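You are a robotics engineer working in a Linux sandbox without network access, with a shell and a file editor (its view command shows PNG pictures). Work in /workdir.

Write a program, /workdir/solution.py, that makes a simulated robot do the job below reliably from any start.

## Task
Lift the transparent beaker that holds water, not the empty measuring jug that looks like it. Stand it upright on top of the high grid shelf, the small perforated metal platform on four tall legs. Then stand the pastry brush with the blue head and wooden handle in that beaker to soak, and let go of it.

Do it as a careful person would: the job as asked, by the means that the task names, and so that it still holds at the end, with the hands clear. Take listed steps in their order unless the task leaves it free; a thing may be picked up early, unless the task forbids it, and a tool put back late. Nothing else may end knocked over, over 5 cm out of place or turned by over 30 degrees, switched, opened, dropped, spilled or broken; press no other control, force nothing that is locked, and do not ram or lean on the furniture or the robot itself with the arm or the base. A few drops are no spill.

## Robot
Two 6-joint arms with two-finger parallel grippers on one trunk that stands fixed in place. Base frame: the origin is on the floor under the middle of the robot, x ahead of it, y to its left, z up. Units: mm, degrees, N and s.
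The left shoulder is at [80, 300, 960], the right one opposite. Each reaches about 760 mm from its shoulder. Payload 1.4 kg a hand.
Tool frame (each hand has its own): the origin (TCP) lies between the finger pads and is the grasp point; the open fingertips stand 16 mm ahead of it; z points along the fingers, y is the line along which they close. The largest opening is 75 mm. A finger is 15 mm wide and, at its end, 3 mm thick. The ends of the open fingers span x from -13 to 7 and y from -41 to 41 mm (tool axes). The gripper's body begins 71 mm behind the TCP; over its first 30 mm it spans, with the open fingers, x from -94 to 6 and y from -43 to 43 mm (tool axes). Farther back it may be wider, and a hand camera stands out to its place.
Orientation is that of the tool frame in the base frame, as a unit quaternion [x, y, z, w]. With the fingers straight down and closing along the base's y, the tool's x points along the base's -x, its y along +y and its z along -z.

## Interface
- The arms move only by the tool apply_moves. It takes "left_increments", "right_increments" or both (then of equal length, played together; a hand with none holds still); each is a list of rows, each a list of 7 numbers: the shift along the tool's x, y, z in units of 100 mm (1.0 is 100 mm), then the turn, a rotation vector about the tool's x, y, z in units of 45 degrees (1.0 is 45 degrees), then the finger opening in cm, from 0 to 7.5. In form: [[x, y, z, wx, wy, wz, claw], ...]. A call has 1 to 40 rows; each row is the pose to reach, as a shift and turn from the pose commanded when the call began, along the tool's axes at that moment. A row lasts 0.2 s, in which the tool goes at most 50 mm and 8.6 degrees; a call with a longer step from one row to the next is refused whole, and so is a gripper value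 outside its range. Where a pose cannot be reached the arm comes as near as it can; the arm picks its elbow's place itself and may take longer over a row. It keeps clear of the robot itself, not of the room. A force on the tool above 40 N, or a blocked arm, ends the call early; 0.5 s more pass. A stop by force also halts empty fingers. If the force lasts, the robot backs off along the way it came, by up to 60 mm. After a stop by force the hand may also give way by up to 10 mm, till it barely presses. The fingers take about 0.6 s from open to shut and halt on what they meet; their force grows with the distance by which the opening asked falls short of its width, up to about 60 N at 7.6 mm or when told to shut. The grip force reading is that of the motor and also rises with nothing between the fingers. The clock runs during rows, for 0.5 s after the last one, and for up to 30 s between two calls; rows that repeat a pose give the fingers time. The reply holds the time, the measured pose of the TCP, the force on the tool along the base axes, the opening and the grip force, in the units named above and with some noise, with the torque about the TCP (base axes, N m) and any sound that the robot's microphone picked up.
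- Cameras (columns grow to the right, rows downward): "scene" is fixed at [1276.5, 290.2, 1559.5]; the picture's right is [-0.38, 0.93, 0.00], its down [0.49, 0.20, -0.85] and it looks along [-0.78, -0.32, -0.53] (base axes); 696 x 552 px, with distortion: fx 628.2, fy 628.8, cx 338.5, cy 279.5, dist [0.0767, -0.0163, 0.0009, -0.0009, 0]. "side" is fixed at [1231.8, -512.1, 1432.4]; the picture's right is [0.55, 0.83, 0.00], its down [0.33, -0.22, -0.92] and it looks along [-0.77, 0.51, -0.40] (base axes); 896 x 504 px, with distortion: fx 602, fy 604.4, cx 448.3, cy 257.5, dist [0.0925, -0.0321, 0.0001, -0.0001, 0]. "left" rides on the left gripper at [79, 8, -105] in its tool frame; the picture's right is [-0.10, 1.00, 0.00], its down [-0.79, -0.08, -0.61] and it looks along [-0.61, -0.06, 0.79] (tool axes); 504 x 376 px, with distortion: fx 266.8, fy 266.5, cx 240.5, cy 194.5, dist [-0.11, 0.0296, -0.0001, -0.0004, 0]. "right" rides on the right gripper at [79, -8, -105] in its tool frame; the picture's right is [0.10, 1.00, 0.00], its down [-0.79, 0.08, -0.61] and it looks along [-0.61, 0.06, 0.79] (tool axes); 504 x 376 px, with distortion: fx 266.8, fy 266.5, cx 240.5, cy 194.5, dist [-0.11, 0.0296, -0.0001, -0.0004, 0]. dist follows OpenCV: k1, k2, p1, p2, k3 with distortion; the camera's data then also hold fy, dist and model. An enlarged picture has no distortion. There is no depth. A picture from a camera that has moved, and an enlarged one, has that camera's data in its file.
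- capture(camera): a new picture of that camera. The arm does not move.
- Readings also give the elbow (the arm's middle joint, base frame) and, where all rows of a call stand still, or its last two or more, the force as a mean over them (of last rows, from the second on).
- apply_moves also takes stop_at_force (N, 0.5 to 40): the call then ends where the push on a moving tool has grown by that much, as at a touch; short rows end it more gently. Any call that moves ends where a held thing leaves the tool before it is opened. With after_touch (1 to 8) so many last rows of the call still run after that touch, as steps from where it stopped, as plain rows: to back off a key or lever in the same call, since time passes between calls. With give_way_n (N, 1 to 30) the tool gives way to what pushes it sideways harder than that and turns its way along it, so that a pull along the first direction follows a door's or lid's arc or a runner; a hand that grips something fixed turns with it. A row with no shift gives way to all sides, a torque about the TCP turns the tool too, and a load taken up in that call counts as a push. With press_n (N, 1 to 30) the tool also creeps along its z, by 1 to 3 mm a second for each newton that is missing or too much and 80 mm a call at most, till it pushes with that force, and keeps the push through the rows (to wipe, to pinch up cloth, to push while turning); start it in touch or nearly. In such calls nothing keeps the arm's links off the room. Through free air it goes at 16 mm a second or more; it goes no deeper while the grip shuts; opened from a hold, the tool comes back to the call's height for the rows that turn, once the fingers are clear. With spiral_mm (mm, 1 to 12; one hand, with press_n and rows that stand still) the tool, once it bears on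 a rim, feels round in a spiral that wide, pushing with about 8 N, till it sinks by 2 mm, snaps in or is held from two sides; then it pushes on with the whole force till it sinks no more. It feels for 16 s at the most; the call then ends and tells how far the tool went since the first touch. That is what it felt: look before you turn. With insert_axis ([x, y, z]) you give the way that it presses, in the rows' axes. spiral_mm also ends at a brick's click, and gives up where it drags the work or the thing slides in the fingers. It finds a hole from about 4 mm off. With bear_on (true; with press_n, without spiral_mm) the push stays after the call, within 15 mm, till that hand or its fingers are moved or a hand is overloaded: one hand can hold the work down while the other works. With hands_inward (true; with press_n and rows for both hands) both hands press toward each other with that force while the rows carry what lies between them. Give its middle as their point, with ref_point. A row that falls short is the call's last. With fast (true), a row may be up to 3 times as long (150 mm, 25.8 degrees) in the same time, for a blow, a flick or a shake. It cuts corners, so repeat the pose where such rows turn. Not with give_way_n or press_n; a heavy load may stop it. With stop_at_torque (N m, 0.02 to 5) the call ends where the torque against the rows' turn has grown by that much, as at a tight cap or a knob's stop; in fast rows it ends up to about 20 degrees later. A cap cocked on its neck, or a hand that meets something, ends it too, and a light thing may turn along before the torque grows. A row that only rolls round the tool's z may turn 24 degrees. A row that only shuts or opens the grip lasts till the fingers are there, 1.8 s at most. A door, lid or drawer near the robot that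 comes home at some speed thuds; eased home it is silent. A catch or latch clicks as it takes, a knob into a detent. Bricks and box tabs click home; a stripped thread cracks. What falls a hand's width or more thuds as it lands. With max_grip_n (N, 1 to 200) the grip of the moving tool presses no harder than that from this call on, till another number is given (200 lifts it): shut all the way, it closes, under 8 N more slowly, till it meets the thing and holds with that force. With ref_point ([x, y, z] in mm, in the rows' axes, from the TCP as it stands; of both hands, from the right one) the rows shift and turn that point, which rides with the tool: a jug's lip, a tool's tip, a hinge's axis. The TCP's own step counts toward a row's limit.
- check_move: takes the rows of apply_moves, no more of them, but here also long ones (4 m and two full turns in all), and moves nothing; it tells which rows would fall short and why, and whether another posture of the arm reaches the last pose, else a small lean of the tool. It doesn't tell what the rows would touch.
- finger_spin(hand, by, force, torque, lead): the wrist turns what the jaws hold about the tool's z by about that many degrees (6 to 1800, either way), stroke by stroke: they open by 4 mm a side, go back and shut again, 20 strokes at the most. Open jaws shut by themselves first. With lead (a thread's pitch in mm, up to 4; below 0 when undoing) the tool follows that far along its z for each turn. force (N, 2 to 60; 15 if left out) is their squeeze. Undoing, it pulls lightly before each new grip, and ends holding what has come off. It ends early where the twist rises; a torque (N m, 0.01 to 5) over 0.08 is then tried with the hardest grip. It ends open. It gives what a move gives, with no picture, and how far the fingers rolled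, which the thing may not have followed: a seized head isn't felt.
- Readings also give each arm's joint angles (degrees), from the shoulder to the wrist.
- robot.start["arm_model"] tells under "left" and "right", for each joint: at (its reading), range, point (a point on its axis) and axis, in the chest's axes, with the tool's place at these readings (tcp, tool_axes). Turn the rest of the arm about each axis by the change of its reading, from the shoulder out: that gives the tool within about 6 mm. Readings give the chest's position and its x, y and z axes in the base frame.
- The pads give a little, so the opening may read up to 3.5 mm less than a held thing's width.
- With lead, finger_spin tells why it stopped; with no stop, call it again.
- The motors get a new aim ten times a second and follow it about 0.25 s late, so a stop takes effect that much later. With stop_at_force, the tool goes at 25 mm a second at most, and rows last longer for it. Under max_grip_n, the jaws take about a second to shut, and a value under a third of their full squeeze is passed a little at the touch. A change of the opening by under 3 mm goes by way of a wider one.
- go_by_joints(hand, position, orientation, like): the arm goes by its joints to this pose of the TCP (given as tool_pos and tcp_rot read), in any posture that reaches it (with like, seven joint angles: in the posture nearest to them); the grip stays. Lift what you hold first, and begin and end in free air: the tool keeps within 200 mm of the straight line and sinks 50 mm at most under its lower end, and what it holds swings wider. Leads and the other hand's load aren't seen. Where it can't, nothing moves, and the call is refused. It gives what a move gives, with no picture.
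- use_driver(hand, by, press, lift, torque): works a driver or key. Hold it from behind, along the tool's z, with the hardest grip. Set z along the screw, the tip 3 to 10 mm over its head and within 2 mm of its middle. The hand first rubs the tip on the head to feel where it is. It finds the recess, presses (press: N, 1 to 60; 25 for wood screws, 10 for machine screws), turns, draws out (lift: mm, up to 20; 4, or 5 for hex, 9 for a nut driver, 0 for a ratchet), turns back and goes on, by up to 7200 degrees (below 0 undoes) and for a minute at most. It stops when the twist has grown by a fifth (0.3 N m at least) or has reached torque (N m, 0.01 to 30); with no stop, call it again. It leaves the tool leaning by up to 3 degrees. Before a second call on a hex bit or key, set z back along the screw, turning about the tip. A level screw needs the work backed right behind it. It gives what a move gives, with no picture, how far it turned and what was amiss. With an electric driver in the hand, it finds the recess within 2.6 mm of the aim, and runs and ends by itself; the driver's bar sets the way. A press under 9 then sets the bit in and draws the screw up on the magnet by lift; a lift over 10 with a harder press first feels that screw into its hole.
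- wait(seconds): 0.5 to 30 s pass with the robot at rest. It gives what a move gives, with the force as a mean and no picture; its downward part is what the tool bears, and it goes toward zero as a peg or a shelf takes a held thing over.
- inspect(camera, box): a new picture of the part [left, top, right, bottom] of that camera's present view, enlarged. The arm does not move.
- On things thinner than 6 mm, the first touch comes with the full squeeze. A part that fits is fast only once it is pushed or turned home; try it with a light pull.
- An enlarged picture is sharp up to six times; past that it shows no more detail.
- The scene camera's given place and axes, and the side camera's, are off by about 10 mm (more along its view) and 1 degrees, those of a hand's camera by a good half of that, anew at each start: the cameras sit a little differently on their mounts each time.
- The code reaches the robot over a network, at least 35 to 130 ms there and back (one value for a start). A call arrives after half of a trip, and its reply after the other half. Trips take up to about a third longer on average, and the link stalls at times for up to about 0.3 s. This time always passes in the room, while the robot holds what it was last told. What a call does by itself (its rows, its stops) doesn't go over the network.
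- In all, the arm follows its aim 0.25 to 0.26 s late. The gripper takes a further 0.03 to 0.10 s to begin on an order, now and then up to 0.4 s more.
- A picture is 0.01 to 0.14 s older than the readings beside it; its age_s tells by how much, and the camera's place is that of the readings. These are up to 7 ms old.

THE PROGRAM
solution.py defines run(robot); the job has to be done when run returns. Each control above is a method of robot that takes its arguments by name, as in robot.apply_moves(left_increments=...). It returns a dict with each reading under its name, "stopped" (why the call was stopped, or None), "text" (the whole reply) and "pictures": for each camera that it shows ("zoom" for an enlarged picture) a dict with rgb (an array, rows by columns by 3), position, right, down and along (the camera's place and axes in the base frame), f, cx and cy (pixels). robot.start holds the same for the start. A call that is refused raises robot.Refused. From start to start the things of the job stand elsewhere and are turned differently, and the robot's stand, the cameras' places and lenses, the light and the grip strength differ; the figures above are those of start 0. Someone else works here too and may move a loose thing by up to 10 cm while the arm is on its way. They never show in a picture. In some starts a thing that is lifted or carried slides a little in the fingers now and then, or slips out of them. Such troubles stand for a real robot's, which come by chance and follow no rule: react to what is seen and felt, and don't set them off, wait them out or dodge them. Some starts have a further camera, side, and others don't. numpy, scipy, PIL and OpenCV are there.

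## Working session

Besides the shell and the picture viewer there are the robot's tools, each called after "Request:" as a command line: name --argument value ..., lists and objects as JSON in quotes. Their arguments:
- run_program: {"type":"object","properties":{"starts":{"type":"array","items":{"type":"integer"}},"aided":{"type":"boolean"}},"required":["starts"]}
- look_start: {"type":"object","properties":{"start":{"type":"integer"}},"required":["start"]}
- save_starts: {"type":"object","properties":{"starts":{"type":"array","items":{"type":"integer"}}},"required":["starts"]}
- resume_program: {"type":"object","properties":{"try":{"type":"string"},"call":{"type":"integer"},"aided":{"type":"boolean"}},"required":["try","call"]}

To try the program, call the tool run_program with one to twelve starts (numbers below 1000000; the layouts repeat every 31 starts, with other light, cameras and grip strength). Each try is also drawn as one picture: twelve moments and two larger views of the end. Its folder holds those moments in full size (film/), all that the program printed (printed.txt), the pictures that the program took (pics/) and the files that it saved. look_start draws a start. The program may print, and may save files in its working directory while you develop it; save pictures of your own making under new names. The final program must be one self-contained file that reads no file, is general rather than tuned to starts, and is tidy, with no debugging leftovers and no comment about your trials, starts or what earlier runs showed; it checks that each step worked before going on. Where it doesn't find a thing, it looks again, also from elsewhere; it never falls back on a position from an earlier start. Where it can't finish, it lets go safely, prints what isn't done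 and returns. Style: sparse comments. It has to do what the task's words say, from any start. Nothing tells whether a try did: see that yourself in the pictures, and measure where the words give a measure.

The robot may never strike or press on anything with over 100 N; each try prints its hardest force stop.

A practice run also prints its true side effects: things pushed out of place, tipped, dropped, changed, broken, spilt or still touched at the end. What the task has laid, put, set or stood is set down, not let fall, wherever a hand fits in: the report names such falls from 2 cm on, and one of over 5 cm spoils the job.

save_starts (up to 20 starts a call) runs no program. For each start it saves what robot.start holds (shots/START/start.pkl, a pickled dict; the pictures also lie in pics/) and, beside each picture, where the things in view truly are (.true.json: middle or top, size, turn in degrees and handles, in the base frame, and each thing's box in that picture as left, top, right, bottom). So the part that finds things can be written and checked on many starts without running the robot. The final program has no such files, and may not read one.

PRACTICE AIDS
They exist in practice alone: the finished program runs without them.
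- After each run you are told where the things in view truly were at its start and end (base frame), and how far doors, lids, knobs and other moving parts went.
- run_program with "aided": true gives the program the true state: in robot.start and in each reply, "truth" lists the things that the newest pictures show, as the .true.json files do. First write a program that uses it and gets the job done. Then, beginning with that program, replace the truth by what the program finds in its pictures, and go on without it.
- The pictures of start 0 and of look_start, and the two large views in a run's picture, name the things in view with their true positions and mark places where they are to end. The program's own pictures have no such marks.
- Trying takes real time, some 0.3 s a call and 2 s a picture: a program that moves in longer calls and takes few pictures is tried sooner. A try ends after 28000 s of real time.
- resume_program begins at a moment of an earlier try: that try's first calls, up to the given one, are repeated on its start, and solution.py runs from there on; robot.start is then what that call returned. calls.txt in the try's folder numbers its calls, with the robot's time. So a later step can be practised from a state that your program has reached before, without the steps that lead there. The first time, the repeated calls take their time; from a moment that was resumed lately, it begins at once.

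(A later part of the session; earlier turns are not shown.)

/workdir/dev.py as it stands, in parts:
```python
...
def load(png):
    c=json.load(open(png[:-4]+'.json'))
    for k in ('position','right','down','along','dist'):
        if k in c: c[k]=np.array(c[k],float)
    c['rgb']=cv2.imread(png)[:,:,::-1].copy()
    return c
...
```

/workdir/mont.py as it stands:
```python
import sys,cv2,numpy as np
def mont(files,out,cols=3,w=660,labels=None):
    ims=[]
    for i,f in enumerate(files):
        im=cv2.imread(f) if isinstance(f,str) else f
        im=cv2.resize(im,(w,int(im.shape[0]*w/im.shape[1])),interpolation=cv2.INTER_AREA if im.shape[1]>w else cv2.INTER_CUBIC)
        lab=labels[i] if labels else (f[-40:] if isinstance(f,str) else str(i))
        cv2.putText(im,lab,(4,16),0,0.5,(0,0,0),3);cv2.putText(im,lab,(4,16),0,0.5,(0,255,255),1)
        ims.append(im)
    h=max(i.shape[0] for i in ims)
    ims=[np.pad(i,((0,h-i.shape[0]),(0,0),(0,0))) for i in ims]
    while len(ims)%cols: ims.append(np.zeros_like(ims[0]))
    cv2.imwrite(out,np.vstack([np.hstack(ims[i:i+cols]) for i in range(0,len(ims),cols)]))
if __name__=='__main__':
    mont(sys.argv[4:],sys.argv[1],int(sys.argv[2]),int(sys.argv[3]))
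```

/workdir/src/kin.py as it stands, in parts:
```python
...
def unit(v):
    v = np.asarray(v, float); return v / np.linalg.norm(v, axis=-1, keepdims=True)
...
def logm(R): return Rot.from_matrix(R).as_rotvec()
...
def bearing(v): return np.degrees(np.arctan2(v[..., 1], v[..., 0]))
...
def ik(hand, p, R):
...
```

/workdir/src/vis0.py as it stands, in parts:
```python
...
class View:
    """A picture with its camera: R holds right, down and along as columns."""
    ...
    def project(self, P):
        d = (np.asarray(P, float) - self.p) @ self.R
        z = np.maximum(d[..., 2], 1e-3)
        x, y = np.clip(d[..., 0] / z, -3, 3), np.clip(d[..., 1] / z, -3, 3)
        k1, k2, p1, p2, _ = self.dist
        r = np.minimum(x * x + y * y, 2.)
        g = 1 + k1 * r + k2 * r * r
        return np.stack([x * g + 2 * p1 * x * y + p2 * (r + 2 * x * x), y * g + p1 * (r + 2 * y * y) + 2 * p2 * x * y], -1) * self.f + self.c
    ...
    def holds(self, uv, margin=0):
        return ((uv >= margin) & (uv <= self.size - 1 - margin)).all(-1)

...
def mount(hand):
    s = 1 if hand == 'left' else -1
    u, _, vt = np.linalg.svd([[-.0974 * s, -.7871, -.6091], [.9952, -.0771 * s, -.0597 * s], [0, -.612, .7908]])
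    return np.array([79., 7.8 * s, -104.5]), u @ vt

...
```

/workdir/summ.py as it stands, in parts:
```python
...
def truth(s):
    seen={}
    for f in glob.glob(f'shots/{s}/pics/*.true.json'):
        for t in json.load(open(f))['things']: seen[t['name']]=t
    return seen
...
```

```bash
cd /workdir && cat src/vis0.py && cat solution.py | tail -80 && cat tmp/cal5.py && cat dev.py summ.py
```

```text
from scipy.spatial import cKDTree
from scipy.optimize import least_squares
from scipy import ndimage
PITCH = 12.7
class View:
    """A picture with its camera: R holds right, down and along as columns."""
    def __init__(self, pic):
        self.rgb = np.ascontiguousarray(pic['rgb'])
        self.p = np.array(pic['position'], float)
        u, _, vt = np.linalg.svd(np.column_stack([pic['right'], pic['down'], pic['along']]))
        self.R = u @ vt
        self.f = np.array([pic['f'], pic.get('fy', pic['f'])], float)
        self.c = np.array([pic['cx'], pic['cy']], float)
        self.dist = np.array(pic.get('dist', np.zeros(5)), float)
        self.size = np.array(self.rgb.shape[1::-1])
        self.gray = cv2.cvtColor(self.rgb, cv2.COLOR_RGB2GRAY).astype(np.float32)
    def project(self, P):
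        d = (np.asarray(P, float) - self.p) @ self.R
        z = np.maximum(d[..., 2], 1e-3)
        x, y = np.clip(d[..., 0] / z, -3, 3), np.clip(d[..., 1] / z, -3, 3)
        k1, k2, p1, p2, _ = self.dist
        r = np.minimum(x * x + y * y, 2.)
        g = 1 + k1 * r + k2 * r * r
        return np.stack([x * g + 2 * p1 * x * y + p2 * (r + 2 * x * x), y * g + p1 * (r + 2 * y * y) + 2 * p2 * x * y], -1) * self.f + self.c
    def normal(self, uv):
        n = (np.asarray(uv, float).reshape(-1, 1, 2) - self.c) / self.f
        return cv2.undistortPointsIter(n, np.eye(3), self.dist, None, None, (3, 20, 1e-6)).reshape(-1, 2)
    def rays(self, uv):
        n = self.normal(uv)
        return unit(np.c_[n, np.ones(len(n))] @ self.R.T)
    def on_level(self, uv, z):
        d = self.rays(uv)
        return self.p + d * ((z - self.p[2]) / d[:, 2:])
    def holds(self, uv, margin=0):
        return ((uv >= margin) & (uv <= self.size - 1 - margin)).all(-1)

def find_holes(view, size):
    img = cv2.GaussianBlur(cv2.resize(view.rgb, None, fx=2, fy=2, interpolation=cv2.INTER_CUBIC), (0, 0), 1)
    ground = cv2.medianBlur(img, size).astype(np.float32)
    d = np.linalg.norm(img - ground, axis=2) / (np.linalg.norm(ground, axis=2) + 20)
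    top = cv2.dilate(d, np.ones((size // 2 | 1, size // 2 | 1)))
    _, _, st, mid = cv2.connectedComponentsWithStats(((d > .06) & (d > .5 * top)).astype(np.uint8))
    ok = (st[:, 4] >= size * size / 60) & (st[:, 4] < size * size) & (st[:, 4] > .3 * st[:, 2] * st[:, 3])
    return (mid[ok] + .5) / 2 - .5

def find_grids(view, size=17, least=25):
    uv = find_holes(view, size)
    if len(uv) < least: return []
    d = view.rays(uv); keep = d[:, 2] < -.12
    uv, d = uv[keep], d[keep]
    if len(uv) < least: return []
    n, P = view.normal(uv), d[:, :2] / -d[:, 2:]
    tree, used, out = cKDTree(P), np.zeros(len(P), bool), []
    G = np.array([(i, j) for i in (-1, 0, 1) for j in (-1, 0, 1)])
    near = tree.query(P, 7)[1]
    for i in np.argsort(d[:, 2]):
        if used[i]: continue
        V = P[near[i, 1:]] - P[i]; a = V[0]
        across = np.array([-a[1], a[0]])
        b = V[np.argmin(np.linalg.norm(V - across, axis=1))]
        if np.linalg.norm(b - across) > .6 * np.linalg.norm(a): continue
        dd, J = tree.query(P[i] + G @ np.array([a, b]))
        if dd.max() > .22 * np.linalg.norm(a) or used[J].any(): continue
        I = G
        for _ in range(14):
            H = cv2.findHomography(n[J], I.astype(float))[0]
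            if H is None: break
            q = cv2.perspectiveTransform(n[None], H)[0]; r = np.round(q)
            m = (np.linalg.norm(q - r, axis=1) < .14) & ~used
            m[m] = cKDTree(I).query(r[m], p=np.inf)[0] <= 2
            if m.sum() < 9: break
            grew = m.sum() > len(J)
            I, J = r[m], np.flatnonzero(m)
            if not grew: break
        ok = (cKDTree(I).query_ball_point(I, 1.5, return_length=True) >= 4)
        I, J = I[ok], J[ok]
        if len(J) < least: continue
        used[J] = True
        A = np.linalg.lstsq(np.c_[I, np.ones(len(I))], P[J], rcond=None)[0]
        turn = np.round(np.arctan2(A[0, 1] - A[1, 0], A[0, 0] + A[1, 1]) / (np.pi / 2)) * np.pi / 2
        I = np.round(I @ rotv([0, 0, turn])[:2, :2].T); I -= I.min(0)
        h = PITCH / np.sqrt(abs(np.linalg.det(A[:2])))
        X = np.c_[I * PITCH, np.zeros(len(I))]
        def res(v):
            q = (X + v[3:]) @ (rotv(v[:3]) @ view.R)
            return ((q[:, :2] / q[:, 2:] - n[J]) * view.f).ravel()
        s = least_squares(res, np.r_[0, 0, 0, (P[J] * h - X[:, :2]).mean(0), -h], loss='soft_l1', f_scale=.4, x_scale=[.01] * 3 + [3] * 3)
        out.append(dict(turn=s.x[:3], origin=s.x[3:], cells=I, uv=uv[J], rms=np.sqrt(np.mean(s.fun ** 2)), info=s.jac.T @ s.jac))
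    return out

def sample(img, uv):
    flat = np.ascontiguousarray(uv.reshape(-1, 2), np.float32)
    rows = -(-len(flat) // 4096)
    flat = np.resize(flat, (rows, 4096, 2))
    out = cv2.remap(img, flat, None, cv2.INTER_LINEAR, borderMode=cv2.BORDER_REPLICATE)
    return out.reshape((-1,) + img.shape[2:])[:uv.size // 2].reshape(uv.shape[:-1] + img.shape[2:])

def peak(profile, offsets):
    """Place and height of each row's maximum, between the samples."""
    k = np.clip(profile.argmax(1), 1, len(offsets) - 2)
    a, b, c = (profile[np.arange(len(k)), k + i] for i in (-1, 0, 1))
    return offsets[k] + np.clip((a - c) / np.minimum(2 * (a - 2 * b + c), -1e-9), -1, 1) * (offsets[1] - offsets[0]), b

def mount(hand):
    s = 1 if hand == 'left' else -1
    u, _, vt = np.linalg.svd([[-.0974 * s, -.7871, -.6091], [.9952, -.0771 * s, -.0597 * s], [0, -.612, .7908]])
    return np.array([79., 7.8 * s, -104.5]), u @ vt

# Outline of the fully open left gripper in its tool frame; the right one is its mirror image.
FINGER_OUT = np.array([[6, 41.3, 10], [6, 42.7, 2], [6, 44.2, -6], [6, 46.2, -14], [6, 49.5, -22], [6, 52.9, -30], [6, 56.3, -38]])
FINGER_IN = np.array([[-10, 38.3, 13], [-16, 38.7, 8], [-22, 38.9, 2], [-28, 39.4, -4], [-34, 39.9, -10], [-42, 40.5, -19]])

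def fit_mount(view, hand):
    """How far the hand's camera sits off its nominal place, from where it sees the open fingers."""
    def both(one, slide): return np.r_[one, one * [1, -1, 1], slide] * [1, 1 if hand == 'left' else -1, 1]
    P = both(np.r_[FINGER_OUT, FINGER_IN, [[6, 39.5, 15.6]]], [[6, y, -63.8] for y in (24, 18, 12)])
    out = both(np.r_[[[0, 1, 0]] * 7, [[0, -1, 0]] * 6, [[.79, 0, .61]]], [[0, 0, 1]] * 3)
    along = unit(both(np.r_[np.gradient(FINGER_OUT, axis=0), np.gradient(FINGER_IN, axis=0), [[0, 1, 0]]], [[0, 1, 0]] * 3))
    view = copy.copy(view)
    view.p, view.R = mount(hand)
    warm = np.sqrt(np.maximum(view.rgb.astype(np.float32) @ np.float32([.6, .6, -.7]), 1))
    uv = view.project(P)
    n = unit(view.project(P + .1 * along) - uv)[:, ::-1] * [1, -1]
    n *= np.sign(dot(n, view.project(P + .1 * out) - uv))[:, None]
    shifts = np.mgrid[-13:13.1:1, -13:13.1:1, -27:27.1:2].reshape(3, -1).T @ view.R.T
    uv, soft = view.project(P - shifts[:, None]), cv2.GaussianBlur(warm, (0, 0), 1.2)
    x = shifts[np.tanh((sample(soft, uv + 2 * n) - sample(soft, uv - 2 * n)) / 1.5).sum(1).argmax()]
    soft = cv2.GaussianBlur(warm, (0, 0), .8)
    for reach in (5, 4, 3):
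        t, uv = np.arange(-reach, reach + .1, .5), view.project(P - x)
        line = uv[:, None] + n[:, None] * t[:, None]
        d, height = peak(sample(soft, line + .7 * n[:, None]) - sample(soft, line - .7 * n[:, None]), t)
        fit = least_squares(lambda x: (dot(view.project(P - x) - uv, n) - d) * (height > .15), x, loss='cauchy', f_scale=reach / 4)
        x = fit.x
    return x, np.mean((np.abs(fit.fun) < 1.5) & (height > .15))
    span = np.hypot(r, h)
    el = np.arccos(np.clip((span ** 2 - L1 ** 2 - L2 ** 2) / (2 * L1 * L2), -1, 1))
    q2 = np.arctan2(r, h) - np.arctan2(L2 * np.sin(el), L1 + L2 * np.cos(el))
    q3 = el + np.radians(BEND)
    return np.degrees(np.stack([np.radians(a), q2, q3, s - q2 - q3, q5, q6], -1)), span
def chain(hand, q):
    q = np.asarray(q, float)
    e, n, t = heading(q[..., 0]), heading(q[..., 0] + 90), np.radians(q)[..., None]
    def way(a): return e * np.sin(a) + UP * np.cos(a)
    sh = BASE[hand] + 20 * e
    el = sh + L1 * way(t[..., 1, :])
    j4 = el + L2 * way(t[..., 1, :] + t[..., 2, :] - np.radians(BEND))
    d = way(t[..., 1, :] + t[..., 2, :] + t[..., 3, :])
    z, x0 = d * np.cos(t[..., 4, :]) + n * np.sin(t[..., 4, :]), np.cross(n, d)
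    x = x0 * np.cos(t[..., 5, :]) + np.cross(z, x0) * np.sin(t[..., 5, :])
    R = np.stack([x, np.cross(z, x), z], -1)
    w = j4 + L3 * d
    return dict(shoulder=sh, elbow=el, j4=j4, wrist=w, n=n, x0=x0, R=R, p=w + R @ TCPO)
def fk(hand, q):
    c = chain(hand, q); return c['p'], c['R']
def feasible(q, span, m=0.):
    return (span < 513 - m) & (np.abs(q[..., 3]) < 86 - m) & (np.abs(q[..., 4]) < 84 - m) & (np.abs(q[..., 5]) < 114 - m) & (q[..., 2] < 165) & (q[..., 1] < 112)
import pickle
class Arm:
    def __init__(s, robot, hand):
        s.robot, s.hand, s.claw = robot, hand, 7.5
        s.take(robot.start); s.cp, s.cR = s.p.copy(), s.R.copy()
    def take(s, r):
        s.r = r; s.p = np.array(r[s.hand+'_tool_pos']); s.R = Rot.from_quat(r[s.hand+'_tcp_rot']).as_matrix()
        s.open = r[s.hand+'_opening']; s.force = np.array(r[s.hand+'_force'])
    def play(s, P, Rs, claws=None, **kw):
        for i in range(0, len(P), 40):
            rows = [[*(s.cR.T@(p-s.cp)/100), *(logm(s.cR.T@R)/(np.pi/4)), s.claw if claws is None else claws[i+k]] for k, (p, R) in enumerate(zip(P[i:i+40], Rs[i:i+40]))]
            r = s.robot.apply_moves(**{s.hand+'_increments': [[float(v) for v in row] for row in rows]}, **kw)
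            s.take(r); s.cp, s.cR = np.array(P[i:i+40][-1]), np.array(Rs[i:i+40][-1])
            if r['stopped']:
                print('STOP', r['stopped']); s.cp, s.cR = s.p.copy(), s.R.copy(); return False
        return True
    def joints(s, q, step=35, turn=7):
        q0 = ik(s.hand, s.cp, s.cR)[0]
        P, R = fk(s.hand, np.linspace(q0, q, 30))
        n = int(max(np.linalg.norm(np.diff(P, axis=0), axis=1).max()*29/step, np.degrees(np.linalg.norm(logm(R[:-1].transpose(0,2,1)@R[1:]), axis=1).max())*29/turn))+1
        return s.play(*fk(s.hand, np.linspace(q0, q, n+1)[1:]))
    def line(s, p, R=None, step=25, turn=5, **kw):
        R = s.cR if R is None else R; w = logm(s.cR.T@R); p = np.array(p, float)
        n = int(max(np.linalg.norm(p-s.cp)/step, np.degrees(np.linalg.norm(w))/turn))+1
        t = np.linspace(0, 1, n+1)[1:, None]
        return s.play(s.cp+t*(p-s.cp), s.cR@rotv(t*w), **kw)
    def grip(s, mm, **kw):
        s.claw = mm/10; return s.play([s.cp]*2, [s.cR]*2, **kw)
def truth_of(r): return {t['name']: t for t in r['truth']}
def run(robot):
    T=truth_of(robot.start); sh=np.array(T['high grid shelf']['top']); log=[]
    rng=np.random.default_rng(int(sh[0]+sh[1]))
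    for hand in ('left','right'):
        a=Arm(robot,hand)
        a.line(a.cp+[-40,0,60])
        home=np.array([0,-5,80,70,0,0.])
        a.joints(home); a.grip(0)
        k=0
        while k<22:
            q=np.array([rng.uniform(-50,50),rng.uniform(-10,70),rng.uniform(25,110),rng.uniform(-30,80),rng.uniform(-60,60),rng.uniform(-105,105)])
            p,R=fk(hand,q)
            cam=p+R@[79,0,-105]; al=R@[-.61,0,.79]
            tgt=sh+([110,200,-168] if hand=='left' or k%2 else [0,0,0])
            d=tgt-cam
            if not(150<np.linalg.norm(d)<380) or unit(d)@R@unit([-.45,0,.89])<.93 or unit(d)[2]>-.5: continue
            ok=True
            for qq in np.linspace(ik(hand,a.cp,a.cR)[0],q,12):
                c=chain(hand,qq); pts=np.array([c['p'],c['p']+c['R']@[90,0,-115],c['wrist'],c['p']+c['R']@[-44,0,-70]])
                for u,rad in zip(pts,(25,25,45,65)):
                    dd=np.maximum(np.abs(u[:2]-sh[:2])-76,0)
                    if np.hypot(np.linalg.norm(dd),max(u[2]-1041,0))<rad+35 or u[2]-rad<(1010 if u[0]>550 else 920): ok=False
                if (hand=='right' and c['p'][1]>120) or (hand=='left' and c['p'][1]<-150): ok=False
            if not ok: continue
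            a.joints(q); r=robot.capture(camera=hand); k+=1
            pic=r['pictures'][hand]
            log.append(dict(hand=hand,qc=q,pic=pic,p=a.p,R=a.R,j=a.r[hand+'_joint angles'],force=a.force,tgt=tgt))
        a.line(a.cp+[-60,0,30]); a.joints(home)
    pickle.dump(dict(log=log,T=T,start=robot.start),open('calib.pkl','wb'))
import sys; sys.path.insert(0,'.')
from dev import *
exec(open('src/kin.py').read()+open('src/vis0.py').read())
np.set_printoptions(suppress=True,linewidth=200,precision=1)
ims=[]
for s,hand in ((2,'left'),(12,'right')):
    D=pickle.load(open(f'tmp/cal{s}.pkl','rb')); sh=np.array(D['T']['high grid shelf']['top'])
    for k,L in enumerate(D['log']):
        if L['hand']!=hand: continue
        v=View(L['pic'])
        for g in L['grids']:
            if len(g['cells'])>70:
                o=v.p+g['origin']-[sh[0],sh[1],0]
                print(s,k,len(g['cells']),g['cells'].max(0)+1,'%.2f'%g['rms'],np.degrees(g['turn']),o, ik(hand,L['p'],L['R'])[0]) if k<12 or k>32 else 0
                if g['rms']>.3 and len(ims)<6:
                    im=cv2.resize(v.rgb[:,:,::-1],None,fx=1.3,fy=1.3)
                    for u in g['uv']: cv2.circle(im,tuple(np.round((u+.5)*1.3-.5).astype(int)),1,(0,0,255),-1)
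                    ims.append(im)
mont(ims,'tmp/a.png',3,655)
import sys,json,glob,pickle,os,cv2,numpy as np
sys.path.insert(0,'/workdir/src')
from mont import mont
def load(png):
    c=json.load(open(png[:-4]+'.json'))
    for k in ('position','right','down','along','dist'):
        if k in c: c[k]=np.array(c[k],float)
    c['rgb']=cv2.imread(png)[:,:,::-1].copy()
    return c
def proj(c,P):
    d=np.atleast_2d(np.asarray(P,float))-c['position']
    z=d@c['along']; x=d@c['right']/z; y=d@c['down']/z
    if 'dist' in c:
        k1,k2,p1,p2,k3=c['dist']; r=x*x+y*y; g=1+k1*r+k2*r*r
        x,y=x*g+2*p1*x*y+p2*(r+2*x*x),y*g+p1*(r+2*y*y)+2*p2*x*y
    return np.c_[c['cx']+c['f']*x,c['cy']+c.get('fy',c['f'])*y]
def line(im,c,P,col,s=1):
    P=np.array(P,float)
    if ((P-c['position'])@c['along']).min()<10: return
    cv2.polylines(im,[np.round(((proj(c,P)+.5)*s-.5)*8).astype(np.int32)],False,col,1,cv2.LINE_AA,3)
def circ(x,y,z,r,n=48):
    a=np.linspace(0,2*np.pi,n); return np.c_[x+r*np.cos(a),y+r*np.sin(a),np.full(n,z)]
def draw_truth(c,T,s=1):
    im=cv2.resize(c['rgb'][:,:,::-1],None,fx=s,fy=s,interpolation=cv2.INTER_CUBIC)
    b=T['transparent beaker'];y=np.radians(b['yaw']);e=np.array([np.cos(y),np.sin(y),0]);a=np.array(b['centre'])+13*e
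    line(im,c,circ(a[0],a[1],983,56),(0,255,0),s);line(im,c,circ(a[0],a[1],873,43),(0,255,0),s)
    h=a-86.5*e; line(im,c,[[h[0],h[1],900],[h[0],h[1],980]],(0,255,0),s)
    t=np.array(T['high grid shelf']['top'])
    for dz in (0,-168): line(im,c,[t+[76*i,76*j,dz] for i,j in((1,1),(1,-1),(-1,-1),(-1,1),(1,1))],(0,255,0),s)
    b=T['pastry brush'];y=np.radians(b['yaw']);e=np.array([np.cos(y),np.sin(y),0]);n=np.array([-e[1],e[0],0])
    line(im,c,[np.array(b['centre'])+103*i*e+18*j*n for i,j in((1,1),(1,-1),(-1,-1),(-1,1),(1,1))],(0,255,0),s)
    return im
import json,glob,pickle,os,numpy as np
def truth(s):
    seen={}
    for f in glob.glob(f'shots/{s}/pics/*.true.json'):
        for t in json.load(open(f))['things']: seen[t['name']]=t
    return seen
if __name__=='__main__':
  for s in sorted(map(int,os.listdir('shots'))):
    st=pickle.load(open(f'shots/{s}/start.pkl','rb'))
    T=truth(s)
    b=T['transparent beaker'];sh=T['high grid shelf'];br=T['pastry brush']
    y=np.radians(b['yaw']); ax=np.array(b['centre'][:2])+13*np.array([np.cos(y),np.sin(y)])
    h=np.array(b['handles'][0][:2])
    R=np.array([60,-300]);L=np.array([60,300])
    n=np.linalg.norm
    print(s,'side' in st['pictures'],'shelf',sh['top'],'cup',ax.round(),'yaw',b['yaw'],'dR %.0f dL %.0f hR %.0f hL %.0f'%(n(ax-R),n(ax-L),n(h-R),n(h-L)),'brush',br['centre'],br['yaw'],'bR %.0f bL %.0f'%(n(br['handles'][0][:2]-R),n(br['handles'][0][:2]-L)),[k for k in T if k not in('transparent beaker','high grid shelf','pastry brush','beaker','measuring cup') and 'wax' not in k])
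```

```bash
cd /workdir && python3 summ.py && cat tmp/cal2.py tmp/cal4.py && python3 -c "
from summ import truth
import json
print(json.dumps(truth(0),indent=0)[:5000].replace('\n',' '))"
```

```text
0 True shelf [631.0, -252.0, 1041.0] cup [783. -72.] yaw -4.0 dR 758 dL 813 hR 679 hL 734 brush [568.0, -30.0, 866.0] -98.0 bR 598 bL 590 []
1 True shelf [581.0, -252.0, 1041.0] cup [681. -84.] yaw 173.0 dR 657 dL 730 hR 736 hL 809 brush [518.0, 99.0, 866.0] -79.0 bR 628 bL 480 []
2 True shelf [631.0, -252.0, 1041.0] cup [775. -58.] yaw 91.0 dR 755 dL 799 hR 734 hL 843 brush [620.0, 103.0, 866.0] -104.0 bR 720 bL 591 []
3 True shelf [581.0, -152.0, 1041.0] cup [673.  10.] yaw -100.0 dR 687 dL 678 hR 743 hL 662 brush [553.0, 108.0, 866.0] -81.0 bR 660 bL 511 []
4 True shelf [631.0, -202.0, 1041.0] cup [750.  -5.] yaw 0.0 dR 750 dL 754 hR 671 hL 676 brush [576.0, 167.0, 866.0] 103.0 bR 678 bL 552 []
5 True shelf [581.0, -252.0, 1041.0] cup [705. -70.] yaw 47.0 dR 684 dL 744 hR 609 hL 729 brush [547.0, 101.0, 866.0] 83.0 bR 603 bL 537 []
6 True shelf [631.0, -202.0, 1041.0] cup [764. -20.] yaw -26.0 dR 757 dL 773 hR 702 hL 687 brush [590.0, 22.0, 866.0] -76.0 bR 633 bL 574 []
7 True shelf [581.0, -152.0, 1041.0] cup [701.  12.] yaw -36.0 dR 713 dL 702 hR 677 hL 618 brush [554.0, 94.0, 866.0] -96.0 bR 659 bL 526 []
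8 True shelf [631.0, -202.0, 1041.0] cup [720. -23.] yaw 173.0 dR 716 dL 735 hR 792 hL 817 brush [592.0, 96.0, 866.0] -86.0 bR 686 bL 555 []
9 True shelf [581.0, -152.0, 1041.0] cup [734.  12.] yaw -143.0 dR 742 dL 733 hR 827 hL 778 brush [601.0, 216.0, 866.0] 139.0 bR 752 bL 580 []
10 True shelf [581.0, -252.0, 1041.0] cup [704. -81.] yaw -20.0 dR 680 dL 749 hR 615 hL 664 brush [523.0, -32.0, 866.0] 103.0 bR 525 bL 600 []
11 True shelf [581.0, -202.0, 1041.0] cup [703. -38.] yaw -25.0 dR 694 dL 726 hR 639 hL 641 brush [591.0, 183.0, 866.0] -171.0 bR 750 bL 580 []
12 True shelf [581.0, -152.0, 1041.0] cup [700.  45.] yaw 0.0 dR 727 dL 689 hR 652 hL 609 brush [617.0, 230.0, 866.0] 75.0 bR 736 bL 557 []
13 True shelf [581.0, -202.0, 1041.0] cup [700.  -5.] yaw 0.0 dR 705 dL 709 hR 627 hL 632 brush [579.0, 176.0, 866.0] -79.0 bR 725 bL 519 []
14 True shelf [631.0, -252.0, 1041.0] cup [750. -55.] yaw 0.0 dR 732 dL 776 hR 651 hL 700 brush [588.0, -45.0, 866.0] 87.0 bR 569 bL 651 []
15 True shelf [581.0, -202.0, 1041.0] cup [712. -18.] yaw -24.0 dR 710 dL 725 hR 655 hL 639 brush [527.0, 50.0, 866.0] 98.0 bR 566 bL 553 []
16 True shelf [581.0, -252.0, 1041.0] cup [707. -92.] yaw -87.0 dR 679 dL 756 hR 707 hL 712 brush [520.0, 28.0, 866.0] -90.0 bR 588 bL 516 []
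17 True shelf [581.0, -202.0, 1041.0] cup [700.  -5.] yaw 0.0 dR 705 dL 709 hR 627 hL 632 brush [523.0, 141.0, 866.0] 94.0 bR 615 bL 506 []
18 True shelf [631.0, -202.0, 1041.0] cup [764. -15.] yaw 106.0 dR 760 dL 771 hR 756 hL 829 brush [598.0, 31.0, 866.0] 96.0 bR 616 bL 623 []
19 True shelf [581.0, -252.0, 1041.0] cup [709. -91.] yaw 1.0 dR 682 dL 758 hR 600 hL 686 brush [565.0, 90.0, 866.0] -14.0 bR 615 bL 509 []
20 True shelf [581.0, -252.0, 1041.0] cup [688. -64.] yaw -169.0 dR 671 dL 726 hR 756 hL 793 brush [585.0, 101.0, 866.0] 33.0 bR 622 bL 539 []
21 True shelf [581.0, -252.0, 1041.0] cup [ 669. -102.] yaw -86.0 dR 640 dL 730 hR 667 hL 681 brush [516.0, 57.0, 866.0] 88.0 bR 555 bL 535 []
22 True shelf [631.0, -202.0, 1041.0] cup [750.  -5.] yaw 0.0 dR 750 dL 754 hR 671 hL 676 brush [580.0, 77.0, 866.0] 78.0 bR 614 bL 575 []
23 True shelf [631.0, -252.0, 1041.0] cup [752. -94.] yaw -104.0 dR 722 dL 796 hR 770 hL 777 brush [628.0, 95.0, 866.0] -174.0 bR 726 bL 638 []
24 True shelf [581.0, -202.0, 1041.0] cup [734. -37.] yaw 1.0 dR 724 dL 753 hR 644 hL 678 brush [595.0, 32.0, 866.0] 91.0 bR 611 bL 618 []
25 True shelf [581.0, -202.0, 1041.0] cup [687. -14.] yaw -179.0 dR 689 dL 701 hR 769 hL 779 brush [519.0, 39.0, 866.0] -85.0 bR 591 bL 507 []
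26 True shelf [581.0, -202.0, 1041.0] cup [713. -34.] yaw -147.0 dR 705 dL 734 hR 791 hL 781 brush [535.0, 12.0, 866.0] -72.0 bR 580 bL 527 []
27 True shelf [581.0, -252.0, 1041.0] cup [718. -69.] yaw 25.0 dR 697 dL 754 hR 612 hL 707 brush [526.0, -14.0, 866.0] 73.0 bR 518 bL 574 []
28 True shelf [631.0, -152.0, 1041.0] cup [794.  46.] yaw 15.0 dR 811 dL 776 hR 726 hL 706 brush [567.0, 183.0, 866.0] -103.0 bR 733 bL 522 []
29 True shelf [581.0, -202.0, 1041.0] cup [680. -27.] yaw 159.0 dR 677 dL 701 hR 742 hL 787 brush [582.0, 187.0, 866.0] 76.0 bR 682 bL 534 []
30 True shelf [581.0, -202.0, 1041.0] cup [707.  11.] yaw 177.0 dR 718 dL 709 hR 794 hL 790 brush [520.0, 46.0, 866.0] 98.0 bR 558 bL 549 []
import sys; sys.path.insert(0,'.')
from dev import *
exec(open('src/kin.py').read()+open('src/vis0.py').read())
np.set_printoptions(suppress=True,linewidth=200,precision=2)
def torques(hand,q):
    c=chain(hand,q); R=c['R']; 
    pts=[(c['shoulder']+c['elbow'])/2,(c['elbow']+c['j4'])/2,(c['j4']+c['wrist'])/2-20*c['x0'],c['wrist']+R[:,2]*10,c['wrist']+R@[3,0,80]]
    m=[1.47,.98,.47,.4,.7]
    ax=[c['n'],c['n'],c['n'],-c['x0'],R[:,2]]; org=[c['shoulder'],c['elbow'],c['j4'],c['wrist'],c['wrist']]
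    return np.array([0]+[sum(np.cross(pts[k]-org[j],[0,0,-9.81*m[k]])@ax[j] for k in range(j,5))/1000 for j in range(5)])
def data(s,hand):
    D=pickle.load(open(f'tmp/cal{s}.pkl','rb')); sh=np.array(D['T']['high grid shelf']['top']); out=[]
    for L in D['log']:
        if L['hand']!=hand: continue
        v=View(L['pic']); q=ik(hand,L['p'],L['R'])[0]
        for g in L['grids']:
            o=v.p+g['origin']
            if len(g['cells'])<80 or g['rms']>.25 or o[0]>sh[0]+200: continue
            kind='top' if o[2]>1000 else ('base' if o[0]-sh[0]+g['cells'][:,0].max()*12.7<100 and o[1]-sh[1]+g['cells'][:,1].max()*12.7<100 else 'plate')
            if kind=='plate' and o[1]-sh[1]<80: continue
            out.append(dict(q=q,qc=L['qc'],tau=torques(hand,q),Rc=rotv(g['turn'])@v.R,origin=g['origin'],kind=kind,full=(g['cells'].max(0)==11).all(),mp=L['R'].T@(v.p-L['p']),mR=L['R'].T@v.R,sh=sh))
    return out
def pred(hand,d,x):
    q=d['q']+x[:6]+x[12:18]*d['tau']+x[18:24]*np.tanh(d['tau']/np.array([1,.3,.3,.05,.05,.005]))
    p,R=fk(hand,q); return p+R@(d['mp']+x[6:9]),R@rotv(np.radians(x[9:12]))@d['mR']
if __name__=='__main__':
 for s in (2,5,12,17):
  for hand in ('left','right'):
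    D=data(s,hand)
    if s==2: print(np.mean([d['mp'] for d in D],0),np.std([d['mp'] for d in D],0),D[0]['mR'].round(4), np.abs([d['tau'] for d in D]).max(0))
    for name,sig in (('off',[3]*6+[5]*3+[.6]*3+[1e-4]*12),('comp',[3]*6+[5]*3+[.6]*3+[1e-4,.3,.3,3,3,30]+[1e-4]*6),('all',[3]*6+[5]*3+[.6]*3+[1e-4,.3,.3,3,3,30]+[1e-4]+[1]*5)):
      sig=np.array(sig); x=np.zeros(26)
      for stage in (0,1):
        def res(x,raw=False):
            r=[]
            for d in D:
                p,R=pred(hand,d,x); o=p+d['origin']-d['sh']
                e=np.degrees(logm(R@d['Rc'].T)); dz=o[2]-(0 if d['kind']=='top' else -168)
                xy=o[:2]+69.85-(x[24:] if d['kind']=='plate' else 0)
                if not(d['full'] and d['kind']!='plate'): xy=((xy+6.35)%12.7-6.35)*stage
                r.append(np.r_[e,xy,dz])
            r=np.array(r)
            return r if raw else np.r_[(r/[.15,.15,.15,1,1,1]).ravel(),x[:24]/sig,x[24:]/100]
        if stage:
            P=[(pred(hand,d,x)[0]+d['origin']-d['sh'])[:2]+69.85 for d in D if d['kind']=='plate']
            x[24:]=np.angle(np.exp(2j*np.pi*np.array(P)/12.7).mean(0))*12.7/2/np.pi
        x=least_squares(res,x,loss='soft_l1',x_scale=np.r_[sig,1,1]).x
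      print(s,hand,name,len(D),'rms',np.sqrt((res(x,True)**2).mean(0)),'\n    off',x[:6],'mount',x[6:12],'comp',x[13:18],'back',x[19:24],'ph',x[24:])
import sys; sys.path.insert(0,'.'); sys.path.insert(0,'tmp')
from cal2 import *
for s in (2,5,12,17):
  st=pickle.load(open(f'shots/{s}/start.pkl','rb'))
  for hand in ('left','right'):
    D=data(s,hand); mx=fit_mount(View(st['pictures'][hand]),hand)[0]; mp,mR=mount(hand)
    for d in D: d['mp'],d['mR']=mp,mR
    def base(x,d):
        p,R=pred(hand,d,x); o=p+d['origin']-d['sh']
        e=np.degrees(logm(R@d['Rc'].T)); return np.r_[e,o[:2]+69.85,o[2]-(0 if d['kind']=='top' else -168)]
    for name,c in (('off',np.zeros(6)),('comp',np.array([0,.06,.06,.35,.35,.35]))):
      sig=np.array([3]*6+[1.]*3+[.6]*3); m0=np.r_[np.zeros(6),mx,0,0,0]; x=m0.copy()
      for stage in (0,1):
        def res(x,raw=False):
            r=np.array([base(np.r_[x,c,np.zeros(6)],d) for d in D])
            for k,d in enumerate(D):
                if not(d['full'] and d['kind']!='plate'): r[k,3:5]=((r[k,3:5]+6.35)%12.7-6.35)*stage
            if raw: return r
            r=(r/[.15,.15,.15,1,1,1]).ravel()
            return np.r_[np.sign(r)*np.sqrt(4*np.log1p(r*r/4)),(x-m0)/sig]
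        x=least_squares(res,x,x_scale=sig).x
      r=res(x,True)
      err=[]
      for p,R in (([400,BASE[hand][1],885],tool_rot(0,90)),([550,BASE[hand][1]*.3,900],tool_rot(0,70)),([680,0,950],tool_rot(-np.sign(BASE[hand][1])*25,20))):
        q=ik(hand,np.array(p,float),R)[0]; err.append(fk(hand,q+x[:6]+c*torques(hand,q))[0]-p)
      print(s,hand,name,len(D),'mad',1.48*np.median(np.abs(r),0),'bad',(np.abs(r[:,5])>4).sum(),'off',x[:6],'dm',x[6:]-m0[6:],'\n        tcp err',*np.round(err,1))
{ "transparent beaker": { "name": "transparent beaker", "centre": [ 770.0, -71.0, 928.0 ], "size": [ 169.0, 113.0, 110.0 ], "yaw": -4.0, "tilt": 0, "foot_top_z": [ 873.0, 983.0 ], "handles": [ [ 697.0, -65.0, 941.0 ] ] }, "high grid shelf": { "name": "high grid shelf", "top": [ 631.0, -252.0, 1041.0 ], "size": [ 152.0, 152.0 ], "yaw": 0.0 }, "pastry brush": { "name": "pastry brush", "centre": [ 568.0, -30.0, 866.0 ], "size": [ 206.0, 36.0, 11.0 ], "yaw": -98.0, "tilt": 0, "foot_top_z": [ 860.0, 871.0 ], "handles": [ [ 573.0, 8.0, 865.0 ] ], "box": [ -27, 326, 62, 346 ] }, "measuring cup": { "name": "measuring cup", "centre": [ 757.0, 296.0, 877.0 ], "size": [ 151.0, 83.0, 35.0 ], "yaw": 0.0, "tilt": 0, "foot_top_z": [ 860.0, 895.0 ] }, "wax paper box lid": { "name": "wax paper box lid", "centre": [ 772.0, 520.0, 919.0 ], "handles": [ [ 779.0, 499.0, 906.0 ] ], "moves": "turns", "axis": [ -0.95, -0.32, 0.0 ], "pivot": [ 760.0, 556.0, 913.0 ], "now": 18.6, "shut_open": [ 0.0, 130.0 ], "box": [ 421, 356, 499, 395 ] }, "wax paper box": { "name": "wax paper box", "centre": [ 769.0, 532.0, 886.0 ], "size": [ 322.0, 52.0, 52.0 ], "yaw": 18.0, "tilt": 0, "foot_top_z": [ 860.0, 912.0 ], "box": [ 414, 305, 499, 395 ] }, "wax paper roll": { "name": "wax paper roll", "centre": [ 768.0, 534.0, 883.0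 ], "size": [ 302.0, 38.0, 38.0 ], "yaw": 18.0, "tilt": 7, "foot_top_z": [ 862.0, 904.0 ], "box": [ 437, 362, 467, 391 ] } }
```

View /workdir/start0/pics/000_side.png

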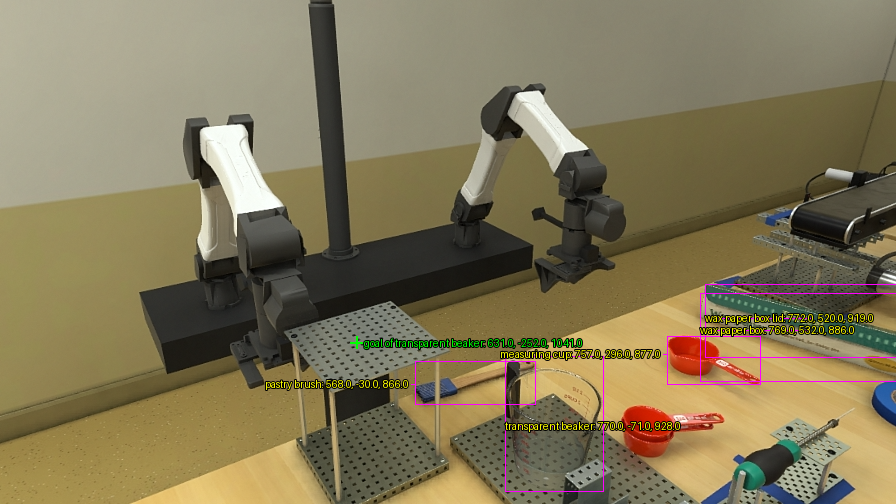

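View /workdir/start0/pics/000_scene.png

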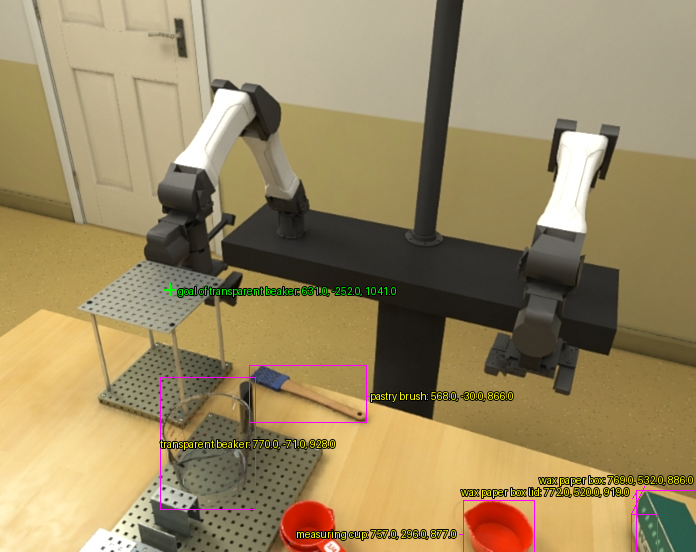

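```bash
cd /workdir && cat > tmp/cal6.py <<'EOF'
import sys; sys.path.insert(0,'.'); sys.path.insert(0,'tmp')
from cal2 import *
for s,hand in ((2,'left'),(12,'right')):
    D=pickle.load(open(f'tmp/cal{s}.pkl','rb'))
    mp,mR=mount(hand)
    for k,L in enumerate(D['log']):
        if L['hand']!=hand: continue
        v=View(L['pic']); R=v.R@mR.T; p=v.p-R@mp
        q=ik(hand,p,R)[0]
        print(s,k,'dp',p-L['p'],'dR',np.degrees(logm(R@L['R'].T)),'q',q.round(0),'q-qc',(q-L['qc']).round(1),L['pic'].get('age_s'))
EOF
python3 tmp/cal6.py; head -50 runs/005_start2/calls.txt | cut -c1-200
```

```text
2 0 dp [0.2  1.08 0.06] dR [-0.07  0.03  0.03] q [ -11.   38.   74.   35.  -48. -100.] q-qc [ 0.3 -0.5 -0.2  0.9  0.4  0.7] 0.021
2 1 dp [ 0.09  0.76 -0.62] dR [-0.03  0.08 -0.09] q [-20.  32.  84.  18. -26. -77.] q-qc [ 0.3  0.9 -0.2  0.4 -0.5 -0.3] 0.014
2 2 dp [-0.97  0.93 -2.24] dR [ 0.29  0.49 -0.16] q [-33.  49.  40.  56.  -0. -86.] q-qc [ 0.2 -1.3  1.8 -1.4 -0.5  0.5] 0.023
2 3 dp [-0.11  0.99 -0.24] dR [ 0.01  0.18 -0.12] q [-34.  44.  46.  58.   6.  47.] q-qc [ 0.3  0.4  1.  -0.4 -0.5 -0. ] 0.021
2 4 dp [-0.05  0.71 -0.17] dR [-0.05  0.13 -0.15] q [-36.  41.  65.  25.  -2. -95.] q-qc [0.3 0.7 0.2 0.5 0.3 0.5] 0.039
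2 5 dp [ 0.12  0.9  -0.04] dR [ 0.02  0.16 -0.17] q [-49.  52.  39.  50.  31.  57.] q-qc [ 0.2 -1.2  1.2 -0.8 -0.5 -0.2] 0.032
2 6 dp [ 0.16  0.5  -0.03] dR [-0.03 -0.01 -0.12] q [-27.  27.  94.   8.  -3. -93.] q-qc [-0.1  1.  -0.5  0.7  0.2  0.6] 0.02
2 7 dp [-0.16  1.23 -1.53] dR [ 0.14  0.29 -0.06] q [-37.  49.  32.  70.   9.  61.] q-qc [ 0.2 -2.1  3.7 -2.2 -0.5 -0. ] 0.044
2 8 dp [ 0.46  0.43 -0.5 ] dR [-0.01  0.08 -0.11] q [ -43.   24.   95.   -1.   37. -103.] q-qc [ 0.3  0.9 -0.2  0.4 -0.6  0.4] 0.025
2 9 dp [-0.39  0.43 -0.38] dR [-0.05  0.19 -0.36] q [-16.  23.  95.  16. -14. -87.] q-qc [ 0.   0.8 -0.  -0.4  0.2  0. ] 0.032
2 10 dp [ 0.17  0.94 -0.15] dR [ 0.01  0.04 -0.08] q [-38.  29.  74.  36.   9.  57.] q-qc [ 0.3 -1.   1.2 -0.7 -0.6 -0.1] 0.033
2 11 dp [0.44 0.7  0.12] dR [-0.06  0.07 -0.11] q [ -26.   25.   82.   33.    3. -103.] q-qc [-0.2  0.9 -0.3  0.1  0.1  0.7] 0.02
2 12 dp [ 0.06  1.06 -0.44] dR [ 0.    0.   -0.04] q [-40.  24. 101.  -5.  22.  94.] q-qc [ 0.3  0.6  0.   0.2 -0.5 -0.2] 0.018
2 13 dp [0.32 0.48 0.16] dR [-0.05  0.07 -0.13] q [-46.  34.  85.   9.  28. 103.] q-qc [ 0.3 -1.   1.2 -1.1 -0.7 -0.2] 0.014
2 14 dp [0.37 0.62 0.42] dR [-0.03  0.09  0.02] q [-31.  46.  45.  51.  -5. -94.] q-qc [-0.1 -0.8  0.4 -0.3  0.2  0.4] 0.033
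2 15 dp [ 0.    0.86 -0.01] dR [-0.02  0.06 -0.08] q [-41.  39.  61.  48.  26.  95.] q-qc [ 0.3  0.6  0.3  0.  -0.6 -0.1] 0.014
2 16 dp [0.58 0.6  0.04] dR [-0.01  0.11 -0.03] q [-30.  54.  32.  67.  -7. -87.] q-qc [-0.2 -0.1 -0.6  0.3  0.2  0.2] 0.025
2 17 dp [0.44 0.56 1.64] dR [-0.13 -0.05 -0.05] q [ -35.   48.   48.   46.   -3. -104.] q-qc [ 0.2  1.  -0.5  1.  -0.4  0.4] 0.037
2 18 dp [-0.62  1.44 -1.81] dR [0.06 0.18 0.03] q [-21.  35.  71.  39. -15. -81.] q-qc [-0.   1.2 -0.6  0.7  0.2 -0.2] 0.023
2 19 dp [-0.17  1.16 -0.07] dR [-0.04  0.07 -0.1 ] q [-34.  28.  79.  27.   0.  70.] q-qc [ 0.2  0.9 -0.2  0.7 -0.4 -0.4] 0.023
2 20 dp [ 0.62  0.35 -0.16] dR [-0.01  0.09 -0.12] q [-43.  48.  37.  48.  34. -97.] q-qc [ 0.1 -1.5  2.  -1.4 -0.2  0.3] 0.034
2 21 dp [ 0.54  0.72 -0.03] dR [-0.11  0.16 -0.14] q [-19.  42.  58.  24. -13. -86.] q-qc [ 0.1  1.  -0.1  0.5  0.  -0. ] 0.027
12 22 dp [ 0.37 -0.19 -0.11] dR [0.04 0.03 0.06] q [-1. -1. 84. 63. 27. 65.] q-qc [ 0.1 -0.1 -0.4  0.5 -0.4 -0.5] 0.05
12 23 dp [0.65 0.95 2.68] dR [ 0.29 -0.4  -0.01] q [ 42.  46.  31.  58. -23.  75.] q-qc [-0.1 -1.   0.4  0.7  0.5 -0.2] 0.041
12 24 dp [ 0.58 -0.18 -0.58] dR [0.01 0.1  0.06] q [ 31.  -5.  95.  32. -35. -68.] q-qc [-0.1  0.4 -0.2  0.1  0.6  0.2] 0.047
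12 25 dp [0.67 0.23 2.22] dR [ 0.15 -0.26 -0.06] q [36. 50. 31. 51. -6. 81.] q-qc [-0.3 -0.7 -0.6  1.  -0.2 -0.4] 0.033
12 26 dp [-0.25 -0.25 -3.05] dR [-0.14  0.29 -0.12] q [22.  5. 91. 38. -0. 92.] q-qc [-0.1  0.6  0.6 -0.2 -0.  -0.7] 0.017
12 27 dp [ 0.17 -0.36 -1.26] dR [-0.04  0.22 -0.1 ] q [34. 52. 27. 66.  2. 47.] q-qc [-0.2  0.6  0.9  0.4 -0.2  0.4] 0.022
12 28 dp [ 0.41 -0.21 -0.63] dR [-0.01  0.12 -0.08] q [ 38.  -6.  91.  32. -48. -87.] q-qc [-0.2  0.   0.3  0.1  0.6  0.3] 0.017
12 29 dp [ 0.62 -0.17  2.05] dR [ 0.15 -0.25  0.03] q [ 32.  48.  37.  43.  -5. -75.] q-qc [ 0.2 -0.8 -0.4  0.8 -0.3 -0.1] 0.025
12 30 dp [ 0.12 -0.5  -3.29] dR [-0.29  0.36 -0.05] q [  34.    0.  107.   11.  -27. -103.] q-qc [-0.5  0.5  0.   0.5  0.7  0.5] 0.025
12 31 dp [ 0.02 -0.27 -0.77] dR [ 0.02  0.05 -0.02] q [ 41.  36.  50.  47. -20. -13.] q-qc [-0.4 -0.5 -0.2  0.5  0.  -0.5] 0.045
12 32 dp [ 0.58 -0.21 -0.55] dR [ 0.05  0.01 -0.11] q [ 12.   3.  72.  55.  16. -57.] q-qc [ 0.1  0.4 -0.2 -0.3 -0.4  0.3] 0.026
12 33 dp [ 0.24 -0.76 -0.23] dR [-0.08  0.01 -0.07] q [  45.   21.   91.    8.  -25. -103.] q-qc [-0.2 -0.5 -0.6  0.6  0.2  0.5] 0.042
12 34 dp [ 0.82  0.02 -4.24] dR [-0.31  0.55 -0.06] q [ 33.  47.  25.  75. -35. -82.] q-qc [-0.1  1.1 -0.8  1.   0.7 -0.5] 0.036
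12 35 dp [-0.28  0.1  -3.01] dR [-0.3   0.29  0.08] q [ 48.  52.  33.  50. -42. -70.] q-qc [-0.2 -0.9  2.3 -1.1  0.6 -0.4] 0.031
12 36 dp [ 0.21  0.43 -0.39] dR [0.09 0.06 0.05] q [ 26.  26.  54.  50. -18. -37.] q-qc [-0.   0.5  0.2 -0.4 -0.1 -0.3] 0.021
12 37 dp [0.33 0.45 1.72] dR [ 0.28 -0.28  0.05] q [ 42.  45.  32.  59. -23. -49.] q-qc [-0.2  1.3 -3.9  2.3  0.7  0.3] 0.039
12 38 dp [ 0.46 -0.98 -0.31] dR [-0.03  0.04 -0.12] q [ 30.  20.  54.  66. -32. -73.] q-qc [ 0.1  0.8 -0.7 -0.2  0.4  0.4] 0.019
12 39 dp [0.36 0.28 1.07] dR [ 0.18 -0.23 -0.01] q [ 40.  53.  27.  53. -33. -45.] q-qc [-0.2 -1.4  1.7 -0.2  0.2 -0.2] 0.02
12 40 dp [ 0.14 -0.34 -2.47] dR [-0.17  0.17 -0.06] q [ 48.   0.  98.  35. -53. -87.] q-qc [-0.   0.5  1.2 -1.7  0.5  0.6] 0.037
12 41 dp [1.29 0.75 2.07] dR [ 0.33 -0.29  0.06] q [ 42.  43.  38.  66. -22. -82.] q-qc [ 0.3  0.2 -1.4  0.8 -0.4 -0.1] 0.027
12 42 dp [ 0.4  -0.46 -0.93] dR [-0.04  0.01  0.04] q [ 38.  -4.  89.  41. -32. -76.] q-qc [-0.1  0.4 -0.5 -0.1  0.8 -0.7] 0.03
12 43 dp [0.67 0.17 1.84] dR [ 0.15 -0.19 -0.07] q [ 45.  53.  30.  61. -19. -80.] q-qc [-0.4 -1.3  1.8  0.1 -0.1  0.3] 0.047
1 1.2 s apply_moves
2 3.0 s apply_moves
3 4.5 s apply_moves
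4 9.1 s apply_moves
5 9.2 s capture
6 17.2 s apply_moves
7 17.3 s capture
8 18.7 s apply_moves
9 18.7 s capture
10 25.5 s apply_moves
11 25.5 s capture
12 30.4 s apply_moves
13 30.4 s capture
14 36.2 s apply_moves
15 36.3 s capture
16 43.1 s apply_moves
17 43.2 s capture
18 51.9 s apply_moves
19 51.9 s capture
20 58.8 s apply_moves
21 58.9 s capture
22 61.1 s apply_moves
23 61.1 s capture
24 69.7 s apply_moves
25 69.8 s capture
26 76.4 s apply_moves
27 76.5 s capture
28 83.5 s apply_moves
29 83.5 s capture
30 91.2 s apply_moves
31 91.2 s capture
32 100.9 s apply_moves
33 100.9 s capture
34 107.7 s apply_moves
35 107.8 s capture
36 116.4 s apply_moves
37 116.4 s capture
38 121.7 s apply_moves
39 121.7 s capture
40 123.2 s apply_moves
41 123.2 s capture
42 133.8 s apply_moves
43 133.9 s capture
44 140.3 s apply_moves
45 140.4 s capture
46 142.5 s apply_moves
47 142.6 s capture
48 143.8 s apply_moves
49 146.8 s apply_moves
50 148.0 s apply_moves
```

```bash
cd /workdir && cat > tmp/g1.py <<'EOF'
import sys; sys.path.insert(0,'.')
from dev import *
exec(open('src/kin.py').read()+open('src/vis0.py').read())
c=[]
for s in range(31):
    st=pickle.load(open(f'shots/{s}/start.pkl','rb'))
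    for cam in ('scene','side'):
        v=View(st['pictures'][cam])
        for hand in ('left','right'):
            p=np.array(st[hand+'_tool_pos'])+[44,0,110]
            d=v.p-p; uv=v.project(p)
            if v.holds(uv,70): c.append((v.f[0]/np.linalg.norm(d),s,cam,hand,float(bearing(d)),np.degrees(np.arcsin(unit(d)[2]))))
ims=[]
for lo in range(-180,180,45):
    k=sorted([x for x in c if lo<=x[4]<lo+45],reverse=True)
    if not k: continue
    sc,s,cam,hand,b,e=k[0]; print(k[0])
    st=pickle.load(open(f'shots/{s}/start.pkl','rb')); v=View(st['pictures'][cam])
    uv=v.project(np.array(st[hand+'_tool_pos'])+[44,0,110]); r=170*sc
    M=np.array([[240/r,0,240-uv[0]*240/r],[0,240/r,240-uv[1]*240/r]])
    im=cv2.warpAffine((255*(v.rgb[:,:,::-1]/255.)**.55).astype(np.uint8),M,(480,480),flags=cv2.INTER_CUBIC)
    cv2.putText(im,f'{s} {cam} {hand} b{b:.0f} e{e:.0f}',(5,15),0,.5,(0,0,255)); ims.append(im)
mont(ims,'tmp/a.png',4,480)
EOF
python3 tmp/g1.py
```

```text
(np.float64(0.7528882431444909), 15, 'scene', 'right', -148.2705494555862, np.float64(57.74470841251264))
(np.float64(0.8742574555462097), 2, 'scene', 'right', -131.69989330365019, np.float64(71.12166686346171))
(np.float64(0.6382060701449013), 12, 'scene', 'left', -47.18454684637464, np.float64(26.95102911553321))
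(np.float64(0.8282888181201795), 12, 'scene', 'right', -12.706046238427412, np.float64(36.54705547253963))
(np.float64(0.8012010384187235), 14, 'side', 'left', 29.815950200599847, np.float64(19.765623305539858))
(np.float64(0.8969220430200666), 26, 'side', 'left', 48.643660195742534, np.float64(21.91920839754263))
(np.float64(0.848031537208806), 28, 'side', 'left', 90.26063101282972, np.float64(30.966688914757924))
(np.float64(0.6072290381227604), 10, 'scene', 'left', 142.26523415192307, np.float64(61.12588671758178))
```

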